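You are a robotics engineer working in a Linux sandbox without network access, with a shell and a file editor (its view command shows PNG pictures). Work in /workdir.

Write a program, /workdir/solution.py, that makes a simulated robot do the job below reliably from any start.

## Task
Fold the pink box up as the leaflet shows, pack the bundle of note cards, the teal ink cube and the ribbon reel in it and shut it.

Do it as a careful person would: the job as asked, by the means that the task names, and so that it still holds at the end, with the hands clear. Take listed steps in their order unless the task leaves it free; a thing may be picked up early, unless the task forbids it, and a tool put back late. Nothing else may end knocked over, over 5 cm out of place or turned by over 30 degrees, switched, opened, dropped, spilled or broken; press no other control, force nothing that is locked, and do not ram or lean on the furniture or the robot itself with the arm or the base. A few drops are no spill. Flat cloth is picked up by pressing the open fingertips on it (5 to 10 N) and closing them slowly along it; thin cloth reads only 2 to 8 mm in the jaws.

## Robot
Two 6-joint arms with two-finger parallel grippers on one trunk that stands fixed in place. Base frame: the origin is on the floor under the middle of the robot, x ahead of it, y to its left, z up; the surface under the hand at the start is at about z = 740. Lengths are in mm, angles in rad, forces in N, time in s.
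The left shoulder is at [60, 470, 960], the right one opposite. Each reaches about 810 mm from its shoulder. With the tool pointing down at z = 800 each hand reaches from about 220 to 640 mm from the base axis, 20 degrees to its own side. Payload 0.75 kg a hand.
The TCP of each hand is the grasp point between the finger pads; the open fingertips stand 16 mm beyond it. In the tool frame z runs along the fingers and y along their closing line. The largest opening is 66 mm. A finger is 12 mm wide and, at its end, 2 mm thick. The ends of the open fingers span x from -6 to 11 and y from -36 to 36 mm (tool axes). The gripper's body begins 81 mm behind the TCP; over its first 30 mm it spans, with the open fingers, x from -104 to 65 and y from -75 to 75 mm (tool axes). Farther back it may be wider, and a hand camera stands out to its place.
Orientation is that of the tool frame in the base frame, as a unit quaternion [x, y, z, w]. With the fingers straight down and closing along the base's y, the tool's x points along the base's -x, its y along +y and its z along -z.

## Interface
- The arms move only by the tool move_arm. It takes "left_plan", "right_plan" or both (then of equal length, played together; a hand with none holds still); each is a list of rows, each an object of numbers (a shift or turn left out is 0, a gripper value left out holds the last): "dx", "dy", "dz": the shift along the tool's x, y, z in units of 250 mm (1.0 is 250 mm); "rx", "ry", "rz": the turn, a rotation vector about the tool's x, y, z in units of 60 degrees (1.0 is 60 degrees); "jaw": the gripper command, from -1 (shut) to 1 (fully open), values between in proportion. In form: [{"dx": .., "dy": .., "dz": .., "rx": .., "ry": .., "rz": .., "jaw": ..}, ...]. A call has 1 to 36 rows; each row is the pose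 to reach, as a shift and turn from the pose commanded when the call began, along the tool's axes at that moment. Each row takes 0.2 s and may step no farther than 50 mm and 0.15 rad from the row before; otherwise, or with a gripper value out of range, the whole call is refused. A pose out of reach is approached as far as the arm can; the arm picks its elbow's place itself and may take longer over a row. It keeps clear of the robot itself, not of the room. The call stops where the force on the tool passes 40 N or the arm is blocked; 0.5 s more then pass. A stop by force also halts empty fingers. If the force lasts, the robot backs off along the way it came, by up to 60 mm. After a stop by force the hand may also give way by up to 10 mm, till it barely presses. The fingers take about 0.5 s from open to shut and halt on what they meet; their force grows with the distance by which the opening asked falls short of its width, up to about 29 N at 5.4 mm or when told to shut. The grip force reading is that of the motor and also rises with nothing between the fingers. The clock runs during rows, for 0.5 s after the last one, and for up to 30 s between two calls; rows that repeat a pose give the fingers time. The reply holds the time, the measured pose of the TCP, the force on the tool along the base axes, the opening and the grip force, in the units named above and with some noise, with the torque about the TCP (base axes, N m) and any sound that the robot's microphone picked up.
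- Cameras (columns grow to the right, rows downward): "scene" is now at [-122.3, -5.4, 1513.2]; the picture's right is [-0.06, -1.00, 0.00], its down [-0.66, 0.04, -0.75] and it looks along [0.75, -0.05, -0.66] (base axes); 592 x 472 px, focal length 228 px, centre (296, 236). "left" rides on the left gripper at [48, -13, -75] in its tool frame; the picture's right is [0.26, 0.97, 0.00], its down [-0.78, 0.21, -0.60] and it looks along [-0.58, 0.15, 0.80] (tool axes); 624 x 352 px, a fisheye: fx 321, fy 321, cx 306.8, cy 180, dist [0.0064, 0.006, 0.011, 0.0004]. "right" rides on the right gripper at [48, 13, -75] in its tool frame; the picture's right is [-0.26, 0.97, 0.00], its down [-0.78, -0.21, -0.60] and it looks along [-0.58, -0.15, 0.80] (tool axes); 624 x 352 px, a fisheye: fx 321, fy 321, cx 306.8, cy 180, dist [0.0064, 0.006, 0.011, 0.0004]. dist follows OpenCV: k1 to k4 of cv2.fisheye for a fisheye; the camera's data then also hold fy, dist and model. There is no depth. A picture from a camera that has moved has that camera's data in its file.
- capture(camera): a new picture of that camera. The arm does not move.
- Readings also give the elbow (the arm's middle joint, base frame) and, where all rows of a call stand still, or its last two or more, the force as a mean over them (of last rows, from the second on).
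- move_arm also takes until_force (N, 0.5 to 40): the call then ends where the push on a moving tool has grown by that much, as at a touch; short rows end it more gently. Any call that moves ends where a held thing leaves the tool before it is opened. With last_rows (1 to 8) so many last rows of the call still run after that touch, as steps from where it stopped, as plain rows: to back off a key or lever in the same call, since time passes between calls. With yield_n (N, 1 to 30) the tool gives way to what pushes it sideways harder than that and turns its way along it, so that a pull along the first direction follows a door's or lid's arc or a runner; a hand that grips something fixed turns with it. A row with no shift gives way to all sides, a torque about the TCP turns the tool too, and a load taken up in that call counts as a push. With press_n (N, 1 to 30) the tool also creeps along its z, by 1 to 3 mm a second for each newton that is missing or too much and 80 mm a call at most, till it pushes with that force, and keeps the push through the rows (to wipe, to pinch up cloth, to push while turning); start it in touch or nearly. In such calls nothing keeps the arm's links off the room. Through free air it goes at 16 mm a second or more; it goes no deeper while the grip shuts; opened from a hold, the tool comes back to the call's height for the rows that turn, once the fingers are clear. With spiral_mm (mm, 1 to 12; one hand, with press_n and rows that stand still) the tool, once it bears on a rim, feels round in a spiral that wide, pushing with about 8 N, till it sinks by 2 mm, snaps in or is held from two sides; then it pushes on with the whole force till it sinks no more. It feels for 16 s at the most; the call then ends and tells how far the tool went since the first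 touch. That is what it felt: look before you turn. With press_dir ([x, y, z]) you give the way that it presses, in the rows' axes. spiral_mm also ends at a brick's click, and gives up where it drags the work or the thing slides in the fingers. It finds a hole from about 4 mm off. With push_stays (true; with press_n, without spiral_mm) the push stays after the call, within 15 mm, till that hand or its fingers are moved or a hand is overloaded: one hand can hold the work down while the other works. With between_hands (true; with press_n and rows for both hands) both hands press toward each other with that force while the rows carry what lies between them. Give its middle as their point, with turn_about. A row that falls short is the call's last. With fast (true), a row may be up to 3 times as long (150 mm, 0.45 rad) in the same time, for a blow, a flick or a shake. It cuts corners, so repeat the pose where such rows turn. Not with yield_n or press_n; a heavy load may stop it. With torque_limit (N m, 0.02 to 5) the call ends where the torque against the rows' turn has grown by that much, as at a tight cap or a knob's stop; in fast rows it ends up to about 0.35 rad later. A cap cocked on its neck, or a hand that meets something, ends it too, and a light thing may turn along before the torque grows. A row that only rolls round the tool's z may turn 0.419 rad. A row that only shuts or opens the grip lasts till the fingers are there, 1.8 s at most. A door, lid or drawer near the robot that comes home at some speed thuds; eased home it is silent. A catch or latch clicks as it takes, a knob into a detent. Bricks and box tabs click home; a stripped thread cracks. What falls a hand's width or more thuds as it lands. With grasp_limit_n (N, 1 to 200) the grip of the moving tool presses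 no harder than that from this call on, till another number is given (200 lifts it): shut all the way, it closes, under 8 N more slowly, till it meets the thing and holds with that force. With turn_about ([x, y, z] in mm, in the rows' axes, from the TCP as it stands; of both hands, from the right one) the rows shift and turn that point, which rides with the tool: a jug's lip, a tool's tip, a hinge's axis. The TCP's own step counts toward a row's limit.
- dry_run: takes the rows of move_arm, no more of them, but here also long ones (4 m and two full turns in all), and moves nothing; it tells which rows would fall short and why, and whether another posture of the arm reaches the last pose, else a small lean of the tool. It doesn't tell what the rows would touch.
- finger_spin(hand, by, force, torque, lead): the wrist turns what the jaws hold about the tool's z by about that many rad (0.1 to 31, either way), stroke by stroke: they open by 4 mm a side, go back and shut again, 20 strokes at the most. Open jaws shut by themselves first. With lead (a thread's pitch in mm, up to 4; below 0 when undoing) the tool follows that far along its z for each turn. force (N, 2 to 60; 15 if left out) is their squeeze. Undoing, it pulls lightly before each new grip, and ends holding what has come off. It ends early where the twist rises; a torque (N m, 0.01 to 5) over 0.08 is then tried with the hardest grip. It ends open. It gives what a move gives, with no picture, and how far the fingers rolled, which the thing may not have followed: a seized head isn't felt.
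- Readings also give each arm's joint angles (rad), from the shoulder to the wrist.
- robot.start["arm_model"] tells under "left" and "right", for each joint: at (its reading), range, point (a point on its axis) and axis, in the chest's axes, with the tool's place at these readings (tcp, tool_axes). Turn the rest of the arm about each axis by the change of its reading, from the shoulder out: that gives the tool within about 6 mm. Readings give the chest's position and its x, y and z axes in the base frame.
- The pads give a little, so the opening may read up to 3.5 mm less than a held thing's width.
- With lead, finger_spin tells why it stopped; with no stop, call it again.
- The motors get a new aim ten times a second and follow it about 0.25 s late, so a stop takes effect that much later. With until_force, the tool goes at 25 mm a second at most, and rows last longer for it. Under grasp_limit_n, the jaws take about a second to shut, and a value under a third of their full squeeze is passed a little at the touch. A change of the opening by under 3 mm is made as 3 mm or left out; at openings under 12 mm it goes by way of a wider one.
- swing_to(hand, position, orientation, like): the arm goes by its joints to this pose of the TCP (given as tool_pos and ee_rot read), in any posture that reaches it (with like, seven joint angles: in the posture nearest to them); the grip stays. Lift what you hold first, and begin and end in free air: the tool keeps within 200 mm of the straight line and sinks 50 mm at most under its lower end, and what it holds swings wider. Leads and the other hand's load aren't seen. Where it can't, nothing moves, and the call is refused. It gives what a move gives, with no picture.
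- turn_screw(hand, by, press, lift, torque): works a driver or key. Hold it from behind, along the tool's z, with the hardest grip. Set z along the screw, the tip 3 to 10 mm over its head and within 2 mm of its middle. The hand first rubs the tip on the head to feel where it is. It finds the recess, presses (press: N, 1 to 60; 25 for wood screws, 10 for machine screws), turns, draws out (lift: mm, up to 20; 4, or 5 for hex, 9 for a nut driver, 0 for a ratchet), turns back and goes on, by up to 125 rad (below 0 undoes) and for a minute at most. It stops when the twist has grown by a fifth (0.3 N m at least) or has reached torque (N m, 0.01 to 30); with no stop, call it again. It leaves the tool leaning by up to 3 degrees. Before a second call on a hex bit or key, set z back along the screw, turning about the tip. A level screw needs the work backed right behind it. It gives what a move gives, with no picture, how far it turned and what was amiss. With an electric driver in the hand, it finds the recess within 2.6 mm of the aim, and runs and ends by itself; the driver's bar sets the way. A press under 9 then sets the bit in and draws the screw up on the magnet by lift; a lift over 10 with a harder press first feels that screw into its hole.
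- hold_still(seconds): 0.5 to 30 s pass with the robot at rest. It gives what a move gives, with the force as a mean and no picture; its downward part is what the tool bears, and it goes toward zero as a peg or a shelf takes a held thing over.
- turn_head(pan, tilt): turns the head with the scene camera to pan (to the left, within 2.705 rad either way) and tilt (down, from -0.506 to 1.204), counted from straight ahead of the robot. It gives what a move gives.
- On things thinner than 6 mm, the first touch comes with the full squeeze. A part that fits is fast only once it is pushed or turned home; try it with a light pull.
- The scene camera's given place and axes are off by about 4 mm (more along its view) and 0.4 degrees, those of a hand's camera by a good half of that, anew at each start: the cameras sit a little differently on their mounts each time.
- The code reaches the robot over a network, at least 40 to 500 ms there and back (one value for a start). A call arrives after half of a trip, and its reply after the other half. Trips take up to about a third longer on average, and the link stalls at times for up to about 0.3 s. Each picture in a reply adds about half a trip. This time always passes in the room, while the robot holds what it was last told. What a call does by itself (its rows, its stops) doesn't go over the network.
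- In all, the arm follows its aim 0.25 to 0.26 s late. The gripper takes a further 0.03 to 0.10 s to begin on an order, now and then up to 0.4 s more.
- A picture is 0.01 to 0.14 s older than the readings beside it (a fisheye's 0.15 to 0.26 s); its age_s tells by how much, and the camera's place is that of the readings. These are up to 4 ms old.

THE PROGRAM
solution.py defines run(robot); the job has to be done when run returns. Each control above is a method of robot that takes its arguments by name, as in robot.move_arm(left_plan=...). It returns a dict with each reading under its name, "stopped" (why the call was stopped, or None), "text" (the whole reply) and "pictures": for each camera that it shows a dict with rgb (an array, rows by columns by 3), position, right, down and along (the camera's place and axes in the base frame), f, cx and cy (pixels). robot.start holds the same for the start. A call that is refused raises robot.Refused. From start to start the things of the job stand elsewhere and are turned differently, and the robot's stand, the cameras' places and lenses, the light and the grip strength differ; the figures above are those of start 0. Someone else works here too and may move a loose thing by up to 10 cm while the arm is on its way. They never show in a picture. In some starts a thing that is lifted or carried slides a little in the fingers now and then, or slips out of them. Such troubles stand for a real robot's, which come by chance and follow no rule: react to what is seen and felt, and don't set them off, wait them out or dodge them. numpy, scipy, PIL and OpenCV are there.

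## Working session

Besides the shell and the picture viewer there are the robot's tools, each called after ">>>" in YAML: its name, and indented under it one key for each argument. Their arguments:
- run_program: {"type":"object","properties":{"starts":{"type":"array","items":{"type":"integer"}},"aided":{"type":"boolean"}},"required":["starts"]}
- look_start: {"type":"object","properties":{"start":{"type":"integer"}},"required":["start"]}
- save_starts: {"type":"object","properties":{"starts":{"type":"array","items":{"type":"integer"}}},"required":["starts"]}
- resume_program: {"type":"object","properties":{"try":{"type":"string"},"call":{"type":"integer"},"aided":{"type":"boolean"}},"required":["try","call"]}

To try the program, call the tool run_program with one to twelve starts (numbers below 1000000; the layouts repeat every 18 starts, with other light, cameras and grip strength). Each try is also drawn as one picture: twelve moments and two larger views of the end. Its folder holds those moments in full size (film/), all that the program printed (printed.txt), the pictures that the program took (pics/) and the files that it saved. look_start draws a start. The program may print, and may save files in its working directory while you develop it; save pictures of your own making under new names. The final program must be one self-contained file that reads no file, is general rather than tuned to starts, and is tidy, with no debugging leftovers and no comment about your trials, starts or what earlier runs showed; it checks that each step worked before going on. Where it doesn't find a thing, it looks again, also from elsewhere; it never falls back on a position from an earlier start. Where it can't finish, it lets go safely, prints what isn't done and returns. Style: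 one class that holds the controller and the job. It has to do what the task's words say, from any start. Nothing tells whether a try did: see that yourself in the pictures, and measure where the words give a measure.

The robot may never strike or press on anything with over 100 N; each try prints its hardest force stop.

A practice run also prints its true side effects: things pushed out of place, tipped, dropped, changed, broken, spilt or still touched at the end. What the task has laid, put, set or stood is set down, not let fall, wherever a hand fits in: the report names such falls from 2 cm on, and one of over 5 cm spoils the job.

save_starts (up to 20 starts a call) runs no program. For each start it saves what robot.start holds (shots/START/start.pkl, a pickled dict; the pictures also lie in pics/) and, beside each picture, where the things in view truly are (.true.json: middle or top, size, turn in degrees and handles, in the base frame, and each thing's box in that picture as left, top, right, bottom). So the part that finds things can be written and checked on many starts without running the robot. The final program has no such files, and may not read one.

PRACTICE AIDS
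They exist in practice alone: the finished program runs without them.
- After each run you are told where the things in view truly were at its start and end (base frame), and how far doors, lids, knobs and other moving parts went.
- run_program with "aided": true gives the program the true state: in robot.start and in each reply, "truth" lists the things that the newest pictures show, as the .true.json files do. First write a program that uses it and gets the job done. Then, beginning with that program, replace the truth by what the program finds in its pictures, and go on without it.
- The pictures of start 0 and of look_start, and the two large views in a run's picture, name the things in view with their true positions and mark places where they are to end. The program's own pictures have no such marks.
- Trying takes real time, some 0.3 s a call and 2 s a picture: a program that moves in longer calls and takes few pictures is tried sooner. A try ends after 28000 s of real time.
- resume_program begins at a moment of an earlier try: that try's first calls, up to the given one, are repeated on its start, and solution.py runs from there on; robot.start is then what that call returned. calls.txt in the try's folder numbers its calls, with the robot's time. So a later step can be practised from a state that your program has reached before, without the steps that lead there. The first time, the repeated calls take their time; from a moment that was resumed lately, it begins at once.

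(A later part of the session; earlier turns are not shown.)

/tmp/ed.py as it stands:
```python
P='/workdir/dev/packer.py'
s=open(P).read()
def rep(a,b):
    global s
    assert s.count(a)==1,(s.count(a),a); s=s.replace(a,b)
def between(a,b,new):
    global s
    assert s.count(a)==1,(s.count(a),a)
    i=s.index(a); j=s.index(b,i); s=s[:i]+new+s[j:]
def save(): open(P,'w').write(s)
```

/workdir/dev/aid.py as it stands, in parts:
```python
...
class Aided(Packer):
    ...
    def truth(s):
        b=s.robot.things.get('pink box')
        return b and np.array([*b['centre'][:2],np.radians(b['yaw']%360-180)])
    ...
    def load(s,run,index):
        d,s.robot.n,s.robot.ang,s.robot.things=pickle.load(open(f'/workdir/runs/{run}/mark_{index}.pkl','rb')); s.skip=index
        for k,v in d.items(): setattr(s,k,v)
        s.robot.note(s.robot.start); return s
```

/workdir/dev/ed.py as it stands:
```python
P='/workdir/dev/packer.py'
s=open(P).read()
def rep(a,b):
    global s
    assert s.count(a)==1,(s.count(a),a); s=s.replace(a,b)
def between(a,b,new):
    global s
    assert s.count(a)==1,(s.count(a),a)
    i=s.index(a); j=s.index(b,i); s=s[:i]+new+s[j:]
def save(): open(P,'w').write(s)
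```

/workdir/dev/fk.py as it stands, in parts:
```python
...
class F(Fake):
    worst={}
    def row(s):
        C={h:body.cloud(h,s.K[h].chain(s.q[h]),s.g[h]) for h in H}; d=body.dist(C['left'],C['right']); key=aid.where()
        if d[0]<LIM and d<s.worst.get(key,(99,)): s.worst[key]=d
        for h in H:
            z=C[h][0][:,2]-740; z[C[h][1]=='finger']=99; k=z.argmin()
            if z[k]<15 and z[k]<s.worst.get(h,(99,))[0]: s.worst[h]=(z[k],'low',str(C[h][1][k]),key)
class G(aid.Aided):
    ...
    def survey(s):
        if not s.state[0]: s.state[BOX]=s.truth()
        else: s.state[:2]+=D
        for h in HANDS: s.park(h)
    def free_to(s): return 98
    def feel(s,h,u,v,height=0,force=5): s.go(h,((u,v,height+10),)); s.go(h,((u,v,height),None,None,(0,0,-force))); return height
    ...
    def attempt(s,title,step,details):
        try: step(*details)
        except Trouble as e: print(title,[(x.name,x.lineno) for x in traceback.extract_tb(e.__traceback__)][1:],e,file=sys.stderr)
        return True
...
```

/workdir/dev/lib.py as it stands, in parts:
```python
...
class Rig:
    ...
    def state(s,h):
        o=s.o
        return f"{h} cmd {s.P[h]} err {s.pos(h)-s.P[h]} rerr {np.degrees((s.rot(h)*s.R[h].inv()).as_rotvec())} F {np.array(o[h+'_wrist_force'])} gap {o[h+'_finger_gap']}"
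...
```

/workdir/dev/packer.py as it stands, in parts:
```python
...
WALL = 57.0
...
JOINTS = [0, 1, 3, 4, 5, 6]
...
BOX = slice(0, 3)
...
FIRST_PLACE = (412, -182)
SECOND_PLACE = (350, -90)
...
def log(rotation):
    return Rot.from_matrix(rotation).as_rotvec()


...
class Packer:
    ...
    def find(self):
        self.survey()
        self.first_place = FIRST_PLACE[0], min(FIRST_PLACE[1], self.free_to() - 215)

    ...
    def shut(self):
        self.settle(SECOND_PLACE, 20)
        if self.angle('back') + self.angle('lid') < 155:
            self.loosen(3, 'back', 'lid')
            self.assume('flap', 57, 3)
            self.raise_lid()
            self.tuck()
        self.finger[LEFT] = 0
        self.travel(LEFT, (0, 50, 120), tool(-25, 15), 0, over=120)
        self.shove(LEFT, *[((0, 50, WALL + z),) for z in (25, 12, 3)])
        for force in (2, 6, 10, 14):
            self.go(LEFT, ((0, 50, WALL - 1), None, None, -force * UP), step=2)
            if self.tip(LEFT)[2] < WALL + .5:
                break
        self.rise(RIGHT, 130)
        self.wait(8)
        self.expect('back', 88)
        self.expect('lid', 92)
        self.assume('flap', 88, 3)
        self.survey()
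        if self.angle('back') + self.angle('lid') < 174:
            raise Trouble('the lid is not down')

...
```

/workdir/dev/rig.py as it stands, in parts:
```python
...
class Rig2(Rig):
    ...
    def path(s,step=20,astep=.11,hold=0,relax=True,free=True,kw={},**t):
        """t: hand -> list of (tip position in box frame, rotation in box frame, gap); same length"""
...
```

>>> resume_program:
  try: "079_start0"
  call: 470
  aided: true

```text
start 0: the program ran to its end; ended at 1249 s after 41 calls; force stops 0; side effects: none; picture: runs/081_start0/film.png
truly, at the start (base frame, mm): pink box middle [361.0, -77.0, 741.0], turned 179.0 degrees; bundle of note cards middle [596.0, 139.0, 757.0], turned -103.0 degrees; pink box inside top [361.0, -78.0, 743.0], turned 179.0 degrees; teal ink cube middle [506.0, 159.0, 757.0], turned -103.0 degrees; ribbon reel middle [432.0, 176.0, 757.0], turned -103.0 degrees; folded yellow t-shirt middle [431.0, 411.0, 792.0], turned -90.0 degrees; pink box front wall middle [363.0, 32.0, 741.0], turned to -0.0 degrees (shut 90.0, open 0.0); pink box right side middle [243.0, -75.0, 741.0], turned to -0.0 degrees (shut 90.0, open 0.0); folded yellow t-shirt middle [437.0, 405.0, 771.0], turned -89.0 degrees; pink box inner wall middle [363.0, 91.0, 741.0], turned to -0.0 degrees (shut 90.0, open 0.0); pink box wall top middle [363.0, 61.0, 741.0], turned to -0.0 degrees (shut 90.0, open 0.0); order board middle [520.0, 156.0, 744.0], turned -103.0 degrees; pink box back wall middle [360.0, -185.0, 741.0], turned to -0.0 degrees (shut 90.0, open 0.0); pink box right front ear middle [245.0, 32.0, 741.0], turned to -0.0 degrees (shut 90.0, open 0.0); pink box left side middle [479.0, -78.0, 741.0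], turned to -0.0 degrees (shut 90.0, open 0.0); folded yellow t-shirt middle [440.0, 409.0, 750.0], turned -91.0 degrees
truly, at the end (base frame, mm): pink box middle [348.0, -95.0, 741.0], turned 180.0 degrees; bundle of note cards middle [380.0, -69.0, 751.0], turned -180.0 degrees; teal ink cube middle [311.0, -63.0, 751.0], turned -179.0 degrees; folded yellow t-shirt middle [431.0, 411.0, 792.0], turned -90.0 degrees; folded yellow t-shirt middle [437.0, 405.0, 771.0], turned -89.0 degrees; folded yellow t-shirt middle [440.0, 409.0, 750.0], turned -91.0 degrees; teal letter peg middle [457.0, -767.0, 762.0], turned -90.0 degrees; pink box back wall middle [348.0, -178.0, 768.0], turned to 87.7 degrees (shut 90.0, open 0.0); purple letter peg middle [523.0, -767.0, 762.0], turned -90.0 degrees; order board middle [520.0, 156.0, 744.0], turned -103.0 degrees; brown letter peg middle [457.0, -807.0, 762.0], turned -90.0 degrees; yellow letter peg middle [523.0, -807.0, 762.0], turned -90.0 degrees; pink box lid middle [348.0, -102.0, 792.0], turned to 94.1 degrees (shut 90.0, open 0.0); red letter peg middle [457.0, -847.0, 762.0], turned -90.0 degrees; pink box leaflet middle [764.0, -376.0, 873.0], turned -76.0 degrees; pink box right lid wing middle [261.0, -99.0, 771.0], turned to 89.4 degrees (shut 90.0, open 0.0)
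truly, parts that move: pink box front wall turns from 90 (shut) to 0 (open) degrees: -0 at the start, -0 to 90 on the way, 89.6 at the end; pink box right side turns from 90 (shut) to 0 (open) degrees: -0 at the start, -0 to 89.6 on the way, 89.6 at the end; pink box inner wall turns from 90 (shut) to 0 (open) degrees: -0 at the start, -0 to 99.7 on the way, 99.6 at the end; pink box wall top turns from 90 (shut) to 0 (open) degrees: -0 at the start, -0 to 79.6 on the way, 79.6 at the end; pink box back wall turns from 90 (shut) to 0 (open) degrees: -0 at the start, -0 to 90.5 on the way, 87.7 at the end; pink box right front ear turns from 90 (shut) to 0 (open) degrees: -0 at the start, -0 to 89.6 on the way, 89.6 at the end; pink box left side turns from 90 (shut) to 0 (open) degrees: -0 at the start, -0 to 89.6 on the way, 89.6 at the end; pink box lid flap turns from 90 (shut) to 0 (open) degrees: 56.3 at the start, 56.2 to 97.6 on the way, 85.5 at the end
The box is folded, packed and shut.
```

```bash
cd /workdir; cut -c1-190 runs/081_start0/log.txt | tail -26
```

```text
486 shut>tuck:1139 | l 3 130 71 e 3 0 1 F -0 -0 -0 g65.9 | 347 -93 0 
487 shut>tuck>travel>rise:450 | l 3 133 130 e 0 2 -0 F -5 4 -2 g65.9 | 347 -93 0 
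488 shut>tuck>travel:464 | l -1 129 200 e -1 -1 -0 F 1 -2 0 g65.9 | 347 -92 0 l=49
490 shut>tuck:1145 LOOK  s336/362 l82/84 err [4.8 3.  0.4] lfe=85/90 wt=85/80
491 shut>tuck:1151 | l -1 39 177 e -1 0 -1 F -4 11 -5 g65.9 | 347 -92 0 
492 shut>tuck>shove:425 | l -1 54 159 e -1 -1 -1 F 2 -4 -1 g65.9 | 347 -91 0 
493 shut>tuck>shove:425 | l -2 66 139 e -2 -1 0 F 2 -6 1 g65.9 | 347 -91 0 lf=62 l=52
494 shut>tuck>shove:425 | l -0 74 116 e -0 -0 0 F 5 -11 3 g65.9 | 348 -93 0 lf=69 l=59
495 shut>tuck>shove:425 | l -0 76 99 e -0 3 -1 F -7 14 -3 g65.9 | 348 -96 0 lf=71 l=66
496 shut>tuck>shove:425 | l 0 70 88 e 1 2 -2 F 2 -1 0 g65.9 | 348 -97 0 bw=89 lf=83 l=69
497 shut>tuck>shove:425 | l 1 64 86 e 1 2 0 F 0 1 1 g65.9 | 348 -96 0 lf=96
498 shut>tuck>shove:425 | l 0 65 72 e 0 2 -0 F -4 10 0 g65.9 | 348 -96 0 l=75
499 shut>tuck>shove:425 | l 1 64 62 e 1 0 1 F -0 -1 2 g65.9 | 348 -96 0 bw=87 l=81
500 shut>tuck:1154 | l 1 77 125 e 1 -3 -0 F 0 -2 -2 g65.9 | 348 -95 0 lf=93
501 shut>travel:464 | l 0 48 122 e 0 -2 2 F -1 0 -2 g0.0 | 348 -95 0 
502 shut>shove:425 | l 0 52 81 e 0 2 -1 F -1 3 0 g0.0 | 348 -95 0 l=84
503 shut>shove:425 | l -0 50 68 e -0 -0 -1 F 0 -0 -2 g0.0 | 348 -95 0 lf=90 l=89
504 shut>shove:425 | l -1 50 59 e -1 -0 -1 F 4 -7 -1 g0.0 | 348 -95 0 lf=88 l=92
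505 >shut:1167 | l -0 51 54 e -0 1 -2 F -2 5 4 g0.0 | 348 -95 0 bw=88
506 shut>rise:450 | r -1 -43 130 e -0 2 0 F 5 0 -0 g65.4 | 348 -95 0 lf=86 l=94
507 >shut:1171 wait | 348 -95 0 
508 shut>survey>park>travel>rise:450 | l -1 50 110 e -1 0 0 F -4 7 -2 g0.0 | 348 -95 0 
509 shut>survey>park>travel:464 | l -46 490 211 e 2 0 1 F -3 2 -2 g0.0 | 348 -95 0 
510 shut>survey>park>travel:464 | r 7 -389 221 e 2 2 1 F 0 0 -0 g65.4 | 348 -95 0 
511 >shut:1175 SURVEY  s373/381 err [2.4 4.8 0.7] lfe=85/90 wt=85/80 bw=84/88
511 --- END 17 True t=1249 fw=90 rs=90 iw=100 wt=80 bw=88 rfe=90 ls=90 rbe=90 lf=86 l=94 llw=89 rlw=89 lfe=90 lbe=90
```

```bash
cd /workdir/dev; cat > /tmp/e.py <<'E'
from ed import *
rep("for z in (25, 12, 3)])","for z in (25, 12, 4)])")
rep("((0, 50, WALL - 1), None","((0, 50, WALL + 1), None")
rep("< WALL + .5:","< WALL + 2:")
save()
E
PYTHONPATH=. python3 /tmp/e.py; cd /workdir; cat > solution.py <<'E'
import sys; sys.path.insert(0,'/workdir/dev')
from aid import *
def run(robot):
    Aided(robot).run()
E
cat > dev/sum.sh <<'E'
#!/bin/bash
# summary of a run: troubles, robot remarks, failed fits, last state
for d in /workdir/runs/$1_start*; do echo "## $(basename $d)"; grep -E "TROUBLE|!!| s!|False" $d/log.txt | grep -v "heard: click" | cut -c1-170 | head -${2:-12}; grep -- "--- END" $d/log.txt | tail -1 | cut -c1-170; done
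E
chmod +x dev/sum.sh
```

```text
(no output)
```

>>> run_program:
  starts: [6,12,10,2,17,13]
  aided: true

```text
start 6: the program ran to its end; ended at 1393 s after 523 calls; force stops 0; side effects: none; picture: runs/082_start6/film.png
truly, at the start (base frame, mm): pink box middle [356.0, -197.0, 741.0], turned -149.0 degrees; bundle of note cards middle [551.0, 75.0, 757.0], turned -119.0 degrees; pink box inside top [357.0, -199.0, 743.0], turned -149.0 degrees; teal ink cube middle [471.0, 120.0, 757.0], turned -119.0 degrees; ribbon reel middle [404.0, 157.0, 757.0], turned -119.0 degrees; pink box back wall middle [413.0, -290.0, 741.0], turned to -0.0 degrees (shut 90.0, open 0.0); pink box left back ear middle [513.0, -228.0, 741.0], turned to 0.0 degrees (shut 90.0, open 0.0); pink box lid middle [466.0, -378.0, 741.0], turned to 0.0 degrees (shut 90.0, open 0.0); pink box left lid wing middle [559.0, -325.0, 741.0], turned to 0.0 degrees (shut 90.0, open 0.0); pink box left side middle [458.0, -136.0, 741.0], turned to 0.0 degrees (shut 90.0, open 0.0); pink box right back ear middle [311.0, -350.0, 741.0], turned to 0.0 degrees (shut 90.0, open 0.0); pink box right lid wing middle [376.0, -437.0, 741.0], turned to 0.0 degrees (shut 90.0, open 0.0); pink box right side middle [255.0, -259.0, 741.0], turned to -0.0 degrees (shut 90.0, open 0.0); pink box lid flap middle [517.0, -462.0, 741.0], turned to 0.0 degrees (shut 90.0, open 0.0); pink box front wall middle [300.0, -105.0, 741.0], turned to -0.0 degrees (shut 90.0, open 0.0); pink box left front ear middle [402.0, -44.0, 741.0], turned to -0.0 degrees (shut 90.0, open 0.0)
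truly, at the end (base frame, mm): pink box middle [351.0, -94.0, 741.0], turned 179.0 degrees; bundle of note cards middle [382.0, -74.0, 751.0], turned 179.0 degrees; teal ink cube middle [318.0, -58.0, 751.0], turned 179.0 degrees; folded yellow t-shirt middle [381.0, 411.0, 792.0], turned -90.0 degrees; folded yellow t-shirt middle [387.0, 405.0, 771.0], turned -89.0 degrees; folded yellow t-shirt middle [390.0, 409.0, 750.0], turned -91.0 degrees; teal letter peg middle [407.0, -767.0, 762.0], turned -90.0 degrees; pink box back wall middle [350.0, -177.0, 768.0], turned to 87.7 degrees (shut 90.0, open 0.0); purple letter peg middle [473.0, -767.0, 762.0], turned -90.0 degrees; pink box right back ear middle [288.0, -171.0, 768.0], turned to 89.5 degrees (shut 90.0, open 0.0); brown letter peg middle [407.0, -807.0, 762.0], turned -90.0 degrees; pink box leaflet middle [723.0, -384.0, 873.0], turned -76.0 degrees; order board middle [483.0, 113.0, 744.0], turned -119.0 degrees; yellow letter peg middle [473.0, -807.0, 762.0], turned -90.0 degrees; pink box lid middle [351.0, -101.0, 792.0], turned to 94.2 degrees (shut 90.0, open 0.0); red letter peg middle [407.0, -847.0, 762.0], turned -90.0 degrees
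truly, parts that move: pink box back wall turns from 90 (shut) to 0 (open) degrees: -0 at the start, -0.3 to 90.5 on the way, 87.7 at the end; pink box left back ear turns from 90 (shut) to 0 (open) degrees: 0 at the start, -19.1 to 147.4 on the way, 89.7 at the end; pink box lid turns from 90 (shut) to 0 (open) degrees: 0 at the start, -4.5 to 94.2 on the way, 94.2 at the end; pink box left lid wing turns from 90 (shut) to 0 (open) degrees: 0 at the start, 0 to 151.1 on the way, 89.1 at the end; pink box left side turns from 90 (shut) to 0 (open) degrees: 0 at the start, 0 to 143.3 on the way, 89.6 at the end; pink box right back ear turns from 90 (shut) to 0 (open) degrees: 0 at the start, -27.9 to 147 on the way, 89.5 at the end; pink box right lid wing turns from 90 (shut) to 0 (open) degrees: 0 at the start, 0 to 151.6 on the way, 89.2 at the end; pink box right side turns from 90 (shut) to 0 (open) degrees: -0 at the start, -0 to 146.9 on the way, 89.6 at the end
The box is folded, packed and shut.

start 12: the program ran to its end; ended at 1199 s after 512 calls; force stops 0; side effects: none; picture: runs/082_start12/film.png
truly, at the start (base frame, mm): pink box middle [354.0, 5.0, 741.0], turned -156.0 degrees; bundle of note cards middle [514.0, 237.0, 757.0], turned -111.0 degrees; pink box inside top [355.0, 3.0, 743.0], turned -156.0 degrees; teal ink cube middle [428.0, 270.0, 757.0], turned -111.0 degrees; ribbon reel middle [357.0, 297.0, 757.0], turned -111.0 degrees; pink box back wall middle [398.0, -94.0, 741.0], turned to -0.0 degrees (shut 90.0, open 0.0); pink box right side middle [246.0, -42.0, 741.0], turned to -0.0 degrees (shut 90.0, open 0.0); pink box left side middle [462.0, 52.0, 741.0], turned to 0.0 degrees (shut 90.0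, open 0.0); pink box front wall middle [311.0, 104.0, 741.0], turned to -0.0 degrees (shut 90.0, open 0.0); pink box right back ear middle [289.0, -141.0, 741.0], turned to 0.0 degrees (shut 90.0, open 0.0); pink box left back ear middle [505.0, -46.0, 741.0], turned to 0.0 degrees (shut 90.0, open 0.0); folded yellow t-shirt middle [381.0, 511.0, 792.0], turned -90.0 degrees; pink box wall top middle [299.0, 132.0, 741.0], turned to -0.0 degrees (shut 90.0, open 0.0); pink box right front ear middle [203.0, 56.0, 741.0], turned to -0.0 degrees (shut 90.0, open 0.0); pink box left front ear middle [419.0, 151.0, 741.0], turned to -0.0 degrees (shut 90.0, open 0.0); folded yellow t-shirt middle [387.0, 505.0, 771.0], turned -89.0 degrees
truly, at the end (base frame, mm): pink box middle [345.0, -97.0, 741.0], turned -179.0 degrees; bundle of note cards middle [377.0, -81.0, 751.0], turned -179.0 degrees; teal ink cube middle [310.0, -67.0, 751.0], turned -180.0 degrees; folded yellow t-shirt middle [381.0, 511.0, 792.0], turned -90.0 degrees; folded yellow t-shirt middle [387.0, 505.0, 771.0], turned -89.0 degrees; folded yellow t-shirt middle [390.0, 510.0, 750.0], turned -91.0 degrees; teal letter peg middle [407.0, -667.0, 762.0], turned -90.0 degrees; order board middle [441.0, 265.0, 744.0], turned -111.0 degrees; purple letter peg middle [473.0, -667.0, 762.0], turned -90.0 degrees; brown letter peg middle [407.0, -707.0, 762.0], turned -90.0 degrees; yellow letter peg middle [473.0, -707.0, 762.0], turned -90.0 degrees; red letter peg middle [407.0, -747.0, 762.0], turned -90.0 degrees; grey letter peg middle [473.0, -747.0, 762.0], turned -90.0 degrees; letter rack middle [440.0, -747.0, 749.0], turned -90.0 degrees; pink letter peg middle [407.0, -787.0, 762.0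], turned -90.0 degrees; orange letter peg middle [473.0, -787.0, 762.0], turned -90.0 degrees
truly, parts that move: pink box back wall turns from 90 (shut) to 0 (open) degrees: -0 at the start, -1 to 90.5 on the way, 87.7 at the end; pink box right side turns from 90 (shut) to 0 (open) degrees: -0 at the start, -0 to 146.8 on the way, 89.6 at the end; pink box left side turns from 90 (shut) to 0 (open) degrees: 0 at the start, 0 to 143 on the way, 89.6 at the end; pink box front wall turns from 90 (shut) to 0 (open) degrees: -0 at the start, -2.5 to 90.7 on the way, 89.6 at the end; pink box right back ear turns from 90 (shut) to 0 (open) degrees: 0 at the start, -27.9 to 147 on the way, 89.8 at the end; pink box left back ear turns from 90 (shut) to 0 (open) degrees: 0 at the start, -18.5 to 146.9 on the way, 89.8 at the end; pink box wall top turns from 90 (shut) to 0 (open) degrees: -0 at the start, -0.3 to 97.7 on the way, 80.2 at the end; pink box right front ear turns from 90 (shut) to 0 (open) degrees: -0 at the start, -27.9 to 146.9 on the way, 89.6 at the end
pack the ribbon reel: the left hand cannot reach [-32. -40.   4.]
The box is folded, packed and shut.

start 10: the program ran to its end; ended at 150 s after 73 calls; force stops 0; side effects: none; picture: runs/082_start10/film.png
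truly, at the start (base frame, mm): pink box middle [367.0, -301.0, 741.0], turned 176.0 degrees; bundle of note cards middle [473.0, 83.0, 757.0], turned -86.0 degrees; pink box inside top [367.0, -302.0, 743.0], turned 176.0 degrees; teal ink cube middle [381.0, 77.0, 757.0], turned -86.0 degrees; ribbon reel middle [305.0, 71.0, 757.0], turned -86.0 degrees; order board middle [395.0, 78.0, 744.0], turned -86.0 degrees; pink box left back ear middle [478.0, -415.0, 741.0], turned to 0.0 degrees (shut 90.0, open 0.0); pink box left side middle [485.0, -308.0, 741.0], turned to 0.0 degrees (shut 90.0, open 0.0); pink box back wall middle [360.0, -409.0, 741.0], turned to -0.0 degrees (shut 90.0, open 0.0); pink box left lid wing middle [461.0, -522.0, 741.0], turned to 0.0 degrees (shut 90.0, open 0.0); pink box left front ear middle [492.0, -201.0, 741.0], turned to -0.0 degrees (shut 90.0, open 0.0); pink box lid middle [354.0, -511.0, 741.0], turned to 0.0 degrees (shut 90.0, open 0.0); pink box inner wall middle [378.0, -133.0, 741.0], turned to -0.0 degrees (shut 90.0, open 0.0); pink box front wall middle [374.0, -193.0, 741.0], turned to -0.0 degrees (shut 90.0, open 0.0); folded yellow t-shirt middle [381.0, 311.0, 792.0], turned -90.0 degrees; pink box wall top middle [376.0, -163.0, 741.0], turned to -0.0 degrees (shut 90.0, open 0.0)
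truly, at the end (base frame, mm): pink box middle [410.0, -202.0, 742.0], turned 179.0 degrees; bundle of note cards middle [473.0, 83.0, 757.0], turned -86.0 degrees; pink box inside top [410.0, -204.0, 743.0], turned 179.0 degrees; teal ink cube middle [381.0, 77.0, 757.0], turned -86.0 degrees; ribbon reel middle [305.0, 71.0, 757.0], turned -86.0 degrees; folded yellow t-shirt middle [381.0, 311.0, 792.0], turned -90.0 degrees; folded yellow t-shirt middle [387.0, 305.0, 771.0], turned -89.0 degrees; pink box lid flap middle [406.0, -512.0, 742.0], turned to 0.3 degrees (shut 90.0, open 0.0); pink box lid middle [408.0, -413.0, 741.0], turned to 0.0 degrees (shut 90.0, open 0.0); folded yellow t-shirt middle [390.0, 309.0, 750.0], turned -91.0 degrees; pink box right lid wing middle [300.0, -415.0, 742.0], turned to 0.4 degrees (shut 90.0, open 0.0); pink box left lid wing middle [515.0, -418.0, 742.0], turned to 0.3 degrees (shut 90.0, open 0.0); pink box back wall middle [409.0, -310.0, 742.0], turned to -0.0 degrees (shut 90.0, open 0.0); pink box right back ear middle [291.0, -308.0, 742.0], turned to 0.0 degrees (shut 90.0, open 0.0); pink box left back ear middle [527.0, -311.0, 742.0], turned to 0.0 degrees (shut 90.0, open 0.0); pink box right side middle [292.0, -201.0, 742.0], turned to 0.1 degrees (shut 90.0, open 0.0)
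truly, parts that move: pink box left back ear turns from 90 (shut) to 0 (open) degrees: 0 at the start, 0 to 0 on the way, 0 at the end; pink box left side turns from 90 (shut) to 0 (open) degrees: 0 at the start, 0 to 0 on the way, 0 at the end; pink box back wall turns from 90 (shut) to 0 (open) degrees: -0 at the start, -0 to -0 on the way, -0 at the end; pink box left lid wing turns from 90 (shut) to 0 (open) degrees: 0 at the start, 0 to 0.3 on the way, 0.3 at the end; pink box left front ear turns from 90 (shut) to 0 (open) degrees: -0 at the start, -0 to -0 on the way, 0 at the end; pink box lid turns from 90 (shut) to 0 (open) degrees: 0 at the start, 0 to 0 on the way, 0 at the end; pink box inner wall turns from 90 (shut) to 0 (open) degrees: -0 at the start, -0 to 0.1 on the way, 0.1 at the end; pink box front wall turns from 90 (shut) to 0 (open) degrees: -0 at the start, -0 to -0 on the way, 0 at the end
fold up a side: the left hand cannot reach [-25  35  80]
fold up a side: the left hand cannot reach [-25  35  80]
fold up a side: the left hand cannot reach [-25  35  80]
fold up a side: the left hand cannot reach [-25  35  80]
fold up a side: the left hand cannot reach [-25  35  80]
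Not done: fold up a side, turn in an ear, lift the front wall, roll in the inner wall, lift the back wall, fold in a wing, fold in the flap, pack the bundle of note cards, pack the teal ink cube, pack the ribbon reel, shut the lid

start 2: the program ran to its end; ended at 1210 s after 526 calls; force stops 0; side effects: none; picture: runs/082_start2/film.png
truly, at the start (base frame, mm): pink box middle [440.0, -148.0, 741.0], turned 170.0 degrees; bundle of note cards middle [336.0, 123.0, 757.0], turned 89.0 degrees; pink box inside top [440.0, -150.0, 743.0], turned 170.0 degrees; teal ink cube middle [428.0, 122.0, 757.0], turned 89.0 degrees; ribbon reel middle [504.0, 122.0, 757.0], turned 89.0 degrees; pink box right side middle [324.0, -127.0, 741.0], turned to 0.0 degrees (shut 90.0, open 0.0); pink box right back ear middle [305.0, -233.0, 741.0], turned to 0.0 degrees (shut 90.0, open 0.0); pink box right front ear middle [343.0, -22.0, 741.0], turned to -0.0 degrees (shut 90.0, open 0.0); pink box back wall middle [421.0, -255.0, 741.0], turned to -0.0 degrees (shut 90.0, open 0.0); pink box front wall middle [459.0, -41.0, 741.0], turned to -0.0 degrees (shut 90.0, open 0.0); pink box wall top middle [465.0, -12.0, 741.0], turned to -0.0 degrees (shut 90.0, open 0.0); pink box right lid wing middle [297.0, -341.0, 741.0], turned to 0.0 degrees (shut 90.0, open 0.0); pink box inner wall middle [470.0, 17.0, 741.0], turned to -0.0 degrees (shut 90.0, open 0.0); pink box lid middle [403.0, -356.0, 741.0], turned to 0.0 degrees (shut 90.0, open 0.0); pink box left side middle [557.0, -169.0, 741.0], turned to 0.0 degrees (shut 90.0, open 0.0); order board middle [414.0, 123.0, 744.0], turned 89.0 degrees
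truly, at the end (base frame, mm): pink box middle [353.0, -88.0, 741.0], turned 180.0 degrees; bundle of note cards middle [385.0, -64.0, 751.0], turned 2.0 degrees; teal ink cube middle [320.0, -56.0, 751.0], turned -1.0 degrees; folded yellow t-shirt middle [431.0, 361.0, 792.0], turned -90.0 degrees; folded yellow t-shirt middle [437.0, 355.0, 771.0], turned -89.0 degrees; folded yellow t-shirt middle [440.0, 359.0, 750.0], turned -91.0 degrees; pink box back wall middle [353.0, -171.0, 768.0], turned to 87.7 degrees (shut 90.0, open 0.0); order board middle [414.0, 122.0, 744.0], turned 89.0 degrees; pink box leaflet middle [736.0, -402.0, 873.0], turned -95.0 degrees; teal letter peg middle [457.0, -817.0, 762.0], turned -90.0 degrees; pink box lid middle [353.0, -95.0, 792.0], turned to 93.9 degrees (shut 90.0, open 0.0); purple letter peg middle [523.0, -817.0, 762.0], turned -90.0 degrees; pink box left side middle [445.0, -88.0, 768.0], turned to 89.5 degrees (shut 90.0, open 0.0); brown letter peg middle [457.0, -857.0, 762.0], turned -90.0 degrees; pink box right lid wing middle [266.0, -92.0, 772.0], turned to 89.5 degrees (shut 90.0, open 0.0); pink box wall top middle [353.0, -10.0, 795.0], turned to 79.6 degrees (shut 90.0, open 0.0)
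truly, parts that move: pink box right side turns from 90 (shut) to 0 (open) degrees: 0 at the start, 0 to 147 on the way, 89.5 at the end; pink box right back ear turns from 90 (shut) to 0 (open) degrees: 0 at the start, -28.3 to 146.3 on the way, 89.5 at the end; pink box right front ear turns from 90 (shut) to 0 (open) degrees: -0 at the start, -28.4 to 146.1 on the way, 89.6 at the end; pink box back wall turns from 90 (shut) to 0 (open) degrees: -0 at the start, -0.8 to 90.5 on the way, 87.7 at the end; pink box front wall turns from 90 (shut) to 0 (open) degrees: -0 at the start, -2.5 to 90.6 on the way, 89.6 at the end; pink box wall top turns from 90 (shut) to 0 (open) degrees: -0 at the start, -0.2 to 97.1 on the way, 79.6 at the end; pink box right lid wing turns from 90 (shut) to 0 (open) degrees: 0 at the start, 0 to 153 on the way, 89.5 at the end; pink box inner wall turns from 90 (shut) to 0 (open) degrees: -0 at the start, -1.4 to 110.1 on the way, 99.5 at the end
The box is folded, packed and shut.

start 17: the program ran to its end; ended at 1190 s after 493 calls; force stops 0; side effects: none; picture: runs/082_start17/film.png
truly, at the start (base frame, mm): pink box middle [456.0, -221.0, 741.0], turned -167.0 degrees; bundle of note cards middle [494.0, 110.0, 757.0], turned -107.0 degrees; pink box inside top [456.0, -223.0, 743.0], turned -167.0 degrees; teal ink cube middle [406.0, 137.0, 757.0], turned -107.0 degrees; ribbon reel middle [333.0, 159.0, 757.0], turned -107.0 degrees; order board middle [419.0, 133.0, 744.0], turned -107.0 degrees; folded yellow t-shirt middle [431.0, 361.0, 792.0], turned -90.0 degrees; folded yellow t-shirt middle [437.0, 355.0, 771.0], turned -89.0 degrees; folded yellow t-shirt middle [440.0, 360.0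, 750.0], turned -91.0 degrees; pink box right front ear middle [316.0, -144.0, 741.0], turned to -0.0 degrees (shut 90.0, open 0.0); pink box right side middle [341.0, -249.0, 741.0], turned to 0.0 degrees (shut 90.0, open 0.0); pink box inner wall middle [417.0, -58.0, 741.0], turned to -0.0 degrees (shut 90.0, open 0.0); pink box front wall middle [431.0, -116.0, 741.0], turned to -0.0 degrees (shut 90.0, open 0.0); pink box wall top middle [424.0, -87.0, 741.0], turned to -0.0 degrees (shut 90.0, open 0.0); pink box right back ear middle [366.0, -353.0, 741.0], turned to 0.0 degrees (shut 90.0, open 0.0); pink box back wall middle [481.0, -327.0, 741.0], turned to -0.0 degrees (shut 90.0, open 0.0)
truly, at the end (base frame, mm): pink box middle [359.0, -88.0, 741.0], turned 178.0 degrees; bundle of note cards middle [392.0, -70.0, 751.0], turned -179.0 degrees; teal ink cube middle [326.0, -55.0, 751.0], turned 178.0 degrees; folded yellow t-shirt middle [431.0, 361.0, 792.0], turned -90.0 degrees; folded yellow t-shirt middle [437.0, 355.0, 771.0], turned -89.0 degrees; folded yellow t-shirt middle [440.0, 360.0, 750.0], turned -91.0 degrees; order board middle [419.0, 133.0, 744.0], turned -107.0 degrees; pink box back wall middle [357.0, -171.0, 768.0], turned to 87.7 degrees (shut 90.0, open 0.0); teal letter peg middle [457.0, -817.0, 762.0], turned -90.0 degrees; pink box lid middle [359.0, -95.0, 792.0], turned to 94.1 degrees (shut 90.0, open 0.0); purple letter peg middle [523.0, -817.0, 762.0], turned -90.0 degrees; pink box leaflet middle [786.0, -462.0, 873.0], turned -96.0 degrees; brown letter peg middle [457.0, -857.0, 762.0], turned -90.0 degrees; pink box wall top middle [362.0, -10.0, 795.0], turned to 80.5 degrees (shut 90.0, open 0.0); pink box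 left side middle [451.0, -91.0, 768.0], turned to 89.6 degrees (shut 90.0, open 0.0); pink box right lid wing middle [272.0, -90.0, 771.0], turned to 89.9 degrees (shut 90.0, open 0.0)
truly, parts that move: pink box right front ear turns from 90 (shut) to 0 (open) degrees: -0 at the start, -27.3 to 146.2 on the way, 89.6 at the end; pink box right side turns from 90 (shut) to 0 (open) degrees: 0 at the start, 0 to 146.1 on the way, 89.6 at the end; pink box inner wall turns from 90 (shut) to 0 (open) degrees: -0 at the start, -1.4 to 109.6 on the way, 99.2 at the end; pink box front wall turns from 90 (shut) to 0 (open) degrees: -0 at the start, -2.3 to 90.7 on the way, 89.6 at the end; pink box wall top turns from 90 (shut) to 0 (open) degrees: -0 at the start, -0.2 to 97.1 on the way, 80.5 at the end; pink box right back ear turns from 90 (shut) to 0 (open) degrees: 0 at the start, -27.3 to 146.2 on the way, 89.7 at the end; pink box back wall turns from 90 (shut) to 0 (open) degrees: -0 at the start, -0.6 to 90.5 on the way, 87.7 at the end; pink box right lid wing turns from 90 (shut) to 0 (open) degrees: 0 at the start, 0 to 153.3 on the way, 89.9 at the end
The box is folded, packed and shut.

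start 13: the program ran to its end; ended at 1296 s after 508 calls; force stops 0; side effects: none; picture: runs/082_start13/film.png
truly, at the start (base frame, mm): pink box middle [381.0, -105.0, 741.0], turned 169.0 degrees; bundle of note cards middle [337.0, 164.0, 757.0], turned 107.0 degrees; pink box inside top [381.0, -107.0, 743.0], turned 169.0 degrees; teal ink cube middle [425.0, 191.0, 757.0], turned 107.0 degrees; ribbon reel middle [498.0, 214.0, 757.0], turned 107.0 degrees; folded yellow t-shirt middle [381.0, 411.0, 792.0], turned -90.0 degrees; folded yellow t-shirt middle [387.0, 405.0, 771.0], turned -89.0 degrees; folded yellow t-shirt middle [390.0, 409.0, 750.0], turned -91.0 degrees; pink box right side middle [265.0, -83.0, 741.0], turned to 0.0 degrees (shut 90.0, open 0.0); pink box back wall middle [360.0, -212.0, 741.0], turned to -0.0 degrees (shut 90.0, open 0.0); order board middle [412.0, 187.0, 744.0], turned 107.0 degrees; pink box right back ear middle [245.0, -188.0, 741.0], turned to 0.0 degrees (shut 90.0, open 0.0); pink box front wall middle [402.0, 1.0, 741.0], turned to -0.0 degrees (shut 90.0, open 0.0); pink box right front ear middle [286.0, 23.0, 741.0], turned to -0.0 degrees (shut 90.0, open 0.0); pink box left side middle [497.0, -128.0, 741.0], turned to 0.0 degrees (shut 90.0, open 0.0); pink box wall top middle [408.0, 30.0, 741.0], turned to -0.0 degrees (shut 90.0, open 0.0)
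truly, at the end (base frame, mm): pink box middle [356.0, -88.0, 741.0], turned -179.0 degrees; bundle of note cards middle [386.0, -67.0, 751.0], turned 4.0 degrees; teal ink cube middle [320.0, -56.0, 751.0], turned 2.0 degrees; folded yellow t-shirt middle [381.0, 411.0, 792.0], turned -90.0 degrees; folded yellow t-shirt middle [387.0, 405.0, 771.0], turned -89.0 degrees; folded yellow t-shirt middle [390.0, 409.0, 750.0], turned -91.0 degrees; order board middle [412.0, 187.0, 744.0], turned 107.0 degrees; pink box leaflet middle [685.0, -377.0, 873.0], turned -109.0 degrees; teal letter peg middle [407.0, -767.0, 762.0], turned -90.0 degrees; pink box back wall middle [357.0, -170.0, 768.0], turned to 87.7 degrees (shut 90.0, open 0.0); purple letter peg middle [473.0, -767.0, 762.0], turned -90.0 degrees; brown letter peg middle [407.0, -807.0, 762.0], turned -90.0 degrees; yellow letter peg middle [473.0, -807.0, 762.0], turned -90.0 degrees; pink box lid middle [356.0, -95.0, 793.0], turned to 93.5 degrees (shut 90.0, open 0.0); red letter peg middle [407.0, -847.0, 762.0], turned -90.0 degrees; pink box right lid wing middle [268.0, -93.0, 772.0], turned to 89.3 degrees (shut 90.0, open 0.0)
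truly, parts that move: pink box right side turns from 90 (shut) to 0 (open) degrees: 0 at the start, 0 to 146.7 on the way, 89.5 at the end; pink box back wall turns from 90 (shut) to 0 (open) degrees: -0 at the start, -0.9 to 90.5 on the way, 87.7 at the end; pink box right back ear turns from 90 (shut) to 0 (open) degrees: 0 at the start, -27.9 to 145.9 on the way, 89.5 at the end; pink box front wall turns from 90 (shut) to 0 (open) degrees: -0 at the start, -2.7 to 90.7 on the way, 89.5 at the end; pink box right front ear turns from 90 (shut) to 0 (open) degrees: -0 at the start, -27.9 to 145.1 on the way, 89.6 at the end; pink box left side turns from 90 (shut) to 0 (open) degrees: 0 at the start, 0 to 143.8 on the way, 89.5 at the end; pink box wall top turns from 90 (shut) to 0 (open) degrees: -0 at the start, -0.3 to 97.6 on the way, 80.3 at the end; pink box left back ear turns from 90 (shut) to 0 (open) degrees: 0 at the start, -20.8 to 146.8 on the way, 89.6 at the end
pack the ribbon reel: a pose was out of reach
letting go: the left hand cannot reach [-31. -43. 110.]
The box is folded, packed and shut.
```

```bash
cd /workdir; dev/sum.sh 082
```

```text
## 082_start10
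59 TROUBLE the left hand cannot reach [-25  35  80]
62 TROUBLE the left hand cannot reach [-25  35  80]
65 TROUBLE the left hand cannot reach [-25  35  80]
68 TROUBLE the left hand cannot reach [-25  35  80]
71 TROUBLE the left hand cannot reach [-25  35  80]
73 --- END 2 False t=150 
73 --- END 2 False t=150 
## 082_start12
464 TROUBLE the left hand cannot reach [-32. -40.   4.]
512 --- END 17 True t=1199 bw=88 rs=90 ls=90 fw=90 rbe=90 lbe=90 wt=80 rfe=90 lfe=90 iw=99 lf=86 l=94 rlw=89 llw=89
## 082_start13
461 !! left hand out of reach, approached as far as the arm can: row 5 (row 5: joint 2 at its end (1 is at the shoulder); short by 15.0 mm and 0.017 rad)
461 TROUBLE a pose was out of reach
508 --- END 17 True t=1295 rs=90 bw=88 rbe=90 fw=90 rfe=90 ls=90 wt=80 lbe=90 lf=86 llw=89 l=94 rlw=89 iw=99 lfe=90
## 082_start17
493 --- END 17 True t=1189 rfe=90 rs=90 iw=99 fw=90 wt=80 rbe=90 bw=88 rlw=90 l=94 lf=85 llw=89 lfe=90 ls=90 lbe=90
## 082_start2
526 --- END 17 True t=1210 rs=90 rbe=90 rfe=90 bw=88 fw=90 wt=80 rlw=90 iw=100 l=94 ls=90 lf=86 llw=90 lbe=90 lfe=90
## 082_start6
523 --- END 17 True t=1392 bw=88 lbe=90 l=94 llw=89 ls=90 rbe=90 rlw=89 rs=90 lf=84 fw=90 lfe=90 iw=99 wt=82 rfe=90
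```

```bash
cd /workdir; sed -n '/^45[5-9] /,/^470 /p' runs/082_start13/log.txt | cut -c1-170 | head -16; python3 - <<'E'
import pickle,glob,sys,numpy as np
sys.path.insert(0,'/workdir/dev')
np.set_printoptions(precision=3,suppress=True,linewidth=200)
st=pickle.load(open('/workdir/shots/0/start.pkl','rb')); print(np.array(st['arm_model']['left']['range']).T)
for d in sorted(glob.glob('/workdir/runs/08[2]_start*')+glob.glob('/workdir/runs/079_start*')):
    f=sorted(glob.glob(d+'/mark_*.pkl'),key=lambda x:int(x.split('_')[-1][:-4]))[-1]
    s=pickle.load(open(f,'rb'))[0]; print(d[-11:],s['state'][3:9],s['state'][15:21],s['first_place'])
E
cat >> dev/fk.py <<'E'
for k,v in f.top.items():
    if v[0]>1.08 or v[1]<.5 or v[2]>2.85: print('   reach',*k,np.round(v,2))
E
python3 - <<'E'
s=open('/workdir/dev/fk.py').read()
s=s.replace("    worst={}\n","    worst={}; top={}\n").replace("        for h in H:\n            z=C","        for h in H:\n            q=np.array(s.q[h]); q=q[JOINTS] if len(q)>6 else q; k=(getattr(s,'step',''),h); o=s.top.get(k,(-9,9,0)); s.top[k]=(max(o[0],q[1]),min(o[1],q[2]),max(o[2],abs(q[5])))\n            z=C")
s=s.replace("        try: step(*details)","        f.step=f'{title}{details}'\n        try: step(*details)")
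open('/workdir/dev/fk.py','w').write(s)
E
python3 dev/fk.py 10
```

```text
455 pack>travel:464 | l -31 -40 77 e 1 0 -0 F 5 -10 0 g44.6 | 354 -88 1 
456 pack>feel:478 | l -32 -39 17 e -0 1 1 F 6 -12 -1 g44.6 | 354 -88 1 
457 pack>feel:481 | l -34 -39 8 e -2 1 2 F -12 25 9 g44.6 | 354 -89 1 
458 >pack:1104 | l -32 -40 8 e -0 -0 2 F 1 -2 0 g44.6 | 354 -89 1 
459 >pack:1105 grip | l -32 -40 8 e -0 -0 2 F 2 -6 0 g53.6 | 354 -89 1 
460 pack>rise:450 | l -32 -43 90 e 1 -3 -0 F -3 9 -1 g53.6 | 354 -89 1 
461 !! left hand out of reach, approached as far as the arm can: row 5 (row 5: joint 2 at its end (1 is at the shoulder); short by 15.0 mm and 0.017 rad)
461 pack>seek>park>travel>rise:450 | l -31 -43 100 e 0 0 0 F 3 -5 1 g53.6 | 354 -89 1 
461 TROUBLE a pose was out of reach
461 let_go>rise:450 | l -31 -43 100 e 0 0 0 F 3 -5 1 g53.6 | 354 -89 1 
462 let_go>rise:450 | r 11 -387 219 e 1 0 -1 F 4 -0 -0 g30.2 | 354 -89 1 
463 survey>park>travel>rise:450 | l -33 -41 117 e -0 -1 7 F -4 11 -3 g53.6 | 354 -89 1 
464 survey>park>travel:464 | l -56 493 208 e -0 0 -2 F 3 -1 0 g53.6 | 354 -89 1 
465  SURVEY  s432/446 err [-0.8 -5.4 -1.2] lfe=84/90 wt=85/80 llw=84/89
466 pack>seek:1059 LOOK  s435/445 err [-0.7 -5.4 -1.1] lfe=84/90 wt=85/80 llw=84/89
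467 SPOT ribbon reel scene 0.83 [-34.5 -34.5] 0 true [-31.3 -28.6  11. ] -58 t0
[[-3.054 -1.815  0.     0.035 -3.054 -1.833 -3.054]
 [ 3.054  1.222  0.     3.107  3.054  2.199  3.054]]
/079_start0 [ 0.012  0.004  0.002 -0.046 -0.013  0.017] [-0.016 -0.005  0.006  0.051 -0.031  0.006] (405, -182)
079_start10 [-0.005 -0.008  0.01   0.036 -0.013  0.035] [-0.005 -0.     0.002  0.008 -0.002  0.025] (405, np.int64(-195))
079_start12 [ 0.039  0.008 -0.004 -0.093 -0.032  0.021] [-0.006  0.002 -0.002 -0.009  0.015 -0.037] (405, -182)
079_start15 [-0.011  0.002  0.005  0.032 -0.025 -0.036] [-0.004 -0.003  0.007 -0.014 -0.014 -0.014] (405, -182)
/079_start3 [ 0.014  0.001 -0.    -0.03  -0.012  0.025] [ 0.015  0.004 -0.004 -0.06   0.009  0.017] (405, -182)
/079_start6 [0. 0. 0. 0. 0. 0.] [0. 0. 0. 0. 0. 0.] (405, -182)
082_start10 [-0.009 -0.01   0.012  0.039 -0.012  0.03 ] [-0.005 -0.001 -0.     0.007 -0.     0.026] (412, np.int64(-193))
082_start12 [ 0.039  0.008 -0.003 -0.092 -0.032  0.021] [-0.004  0.001 -0.001 -0.012  0.014 -0.037] (412, -182)
082_start13 [-0.    -0.008  0.011  0.065 -0.051  0.111] [-0.003 -0.001  0.005 -0.054  0.025  0.031] (412, -182)
082_start17 [ 0.02   0.011 -0.011 -0.037 -0.012  0.015] [-0.016 -0.004  0.007  0.007  0.024 -0.01 ] (412, -182)
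/082_start2 [ 0.01  -0.003  0.009  0.013 -0.04  -0.007] [-0.01  -0.002  0.005 -0.016  0.026  0.082] (412, -182)
/082_start6 [-0.008 -0.008  0.014  0.03  -0.001 -0.016] [-0.016 -0.007  0.01   0.041 -0.008 -0.06 ] (412, -182)
front>lift>stroke:810 24 finger eye
front>lift>stroke:812 24 finger eye
fake done 345 calls 881 s
   reach fold up a side[1] left [1.2 0.8 2.4]
   reach fold up a side[-1] left [1.2 0.7 2.4]
   reach pack the bundle of note cards['bundle of note cards'] left [1.1 0.7 1.2]
   reach pack the ribbon reel['ribbon reel'] left [1.2 0.5 1. ]
```

```bash
cd /workdir; python3 - <<'E'
s=open('/workdir/dev/fk.py').read()
s=s.replace("k=(getattr(s,'step',''),h);","k=(getattr(s,'step','')[-14:],h,key);")
s=s.replace("if v[0]>1.08 or v[1]<.5 or v[2]>2.85: print('   reach',*k,np.round(v,2))","if v[0]>1.1 or v[1]<.5 or v[2]>2.85: print('   reach',*k,*np.round(v,3))")
s=s.replace("            q=np.array(s.q[h]);","            if np.abs(s.q[h]-s.last.get(h,0)).max()<1e-4: continue\n            s.last[h]=np.array(s.q[h]); q=np.array(s.q[h]);").replace("top={}","top={}; last={}")
s=s.replace("        if not s.state[0]: s.state[BOX]=s.truth()\n        else: s.state[:2]+=D","        if not s.state[0]: s.state[BOX]=s.truth()")
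s=s.replace("f=F(int","packer.SECOND_PLACE=tuple(D+SECOND_PLACE)\nf=F(int").replace("    def free_to(s): return 98","    def find(s): s.survey(); s.first_place=tuple(D+FIRST_PLACE)")
open('/workdir/dev/fk.py','w').write(s)
E
python3 dev/fk.py 10 25 0 0; echo; python3 dev/fk.py 10 25 10 -22
```

```text
front>lift>stroke:810 24 finger eye
front>lift>stroke:812 24 finger eye
fake done 345 calls 881 s
   reach d up a side[1] left side>hold:788 1.16 0.761 2.362
   reach  up a side[-1] left side>hold>park>travel>rise:450 1.159 0.724 2.385
   reach 'ribbon reel'] left >pack:1103 1.184 0.602 0.516
   reach 'ribbon reel'] left >pack:1104 1.178 0.629 0.512
   reach 'ribbon reel'] left pack>rise:450 1.175 0.548 0.518
   reach 'ribbon reel'] left pack>seek>park>travel>rise:450 1.072 0.486 0.486

front>lift>stroke:810 24 finger eye
front>lift>stroke:812 24 finger eye
fake done 254 calls 682 s
   reach  up a side[-1] left >side:859 1.149 0.704 0.693
   reach  an ear[-1, 1] left ear>hold:788 1.132 0.802 2.109
   reach e front wall[] left front>hold>park>travel>rise:450 1.129 0.755 2.159
   reach shut the lid[] left shut>tuck:1151 1.017 0.365 1.195
   reach shut the lid[] left shut>tuck>shove:425 0.955 0.481 1.209fold up a side [('side', 846), ('hold', 786), ('travel', 457)] the left hand cannot reach [-25  35  80]
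pack the bundle of note cards [('pack', 1101), ('travel', 457)] the left hand cannot reach [31. 12. 77.]
pack the ribbon reel [('pack', 1101), ('travel', 457)] the left hand cannot reach [-32. -40.  77.]
shut the lid [('shut', 1162), ('tuck', 1153), ('shove', 427)] the left hand is held back
```

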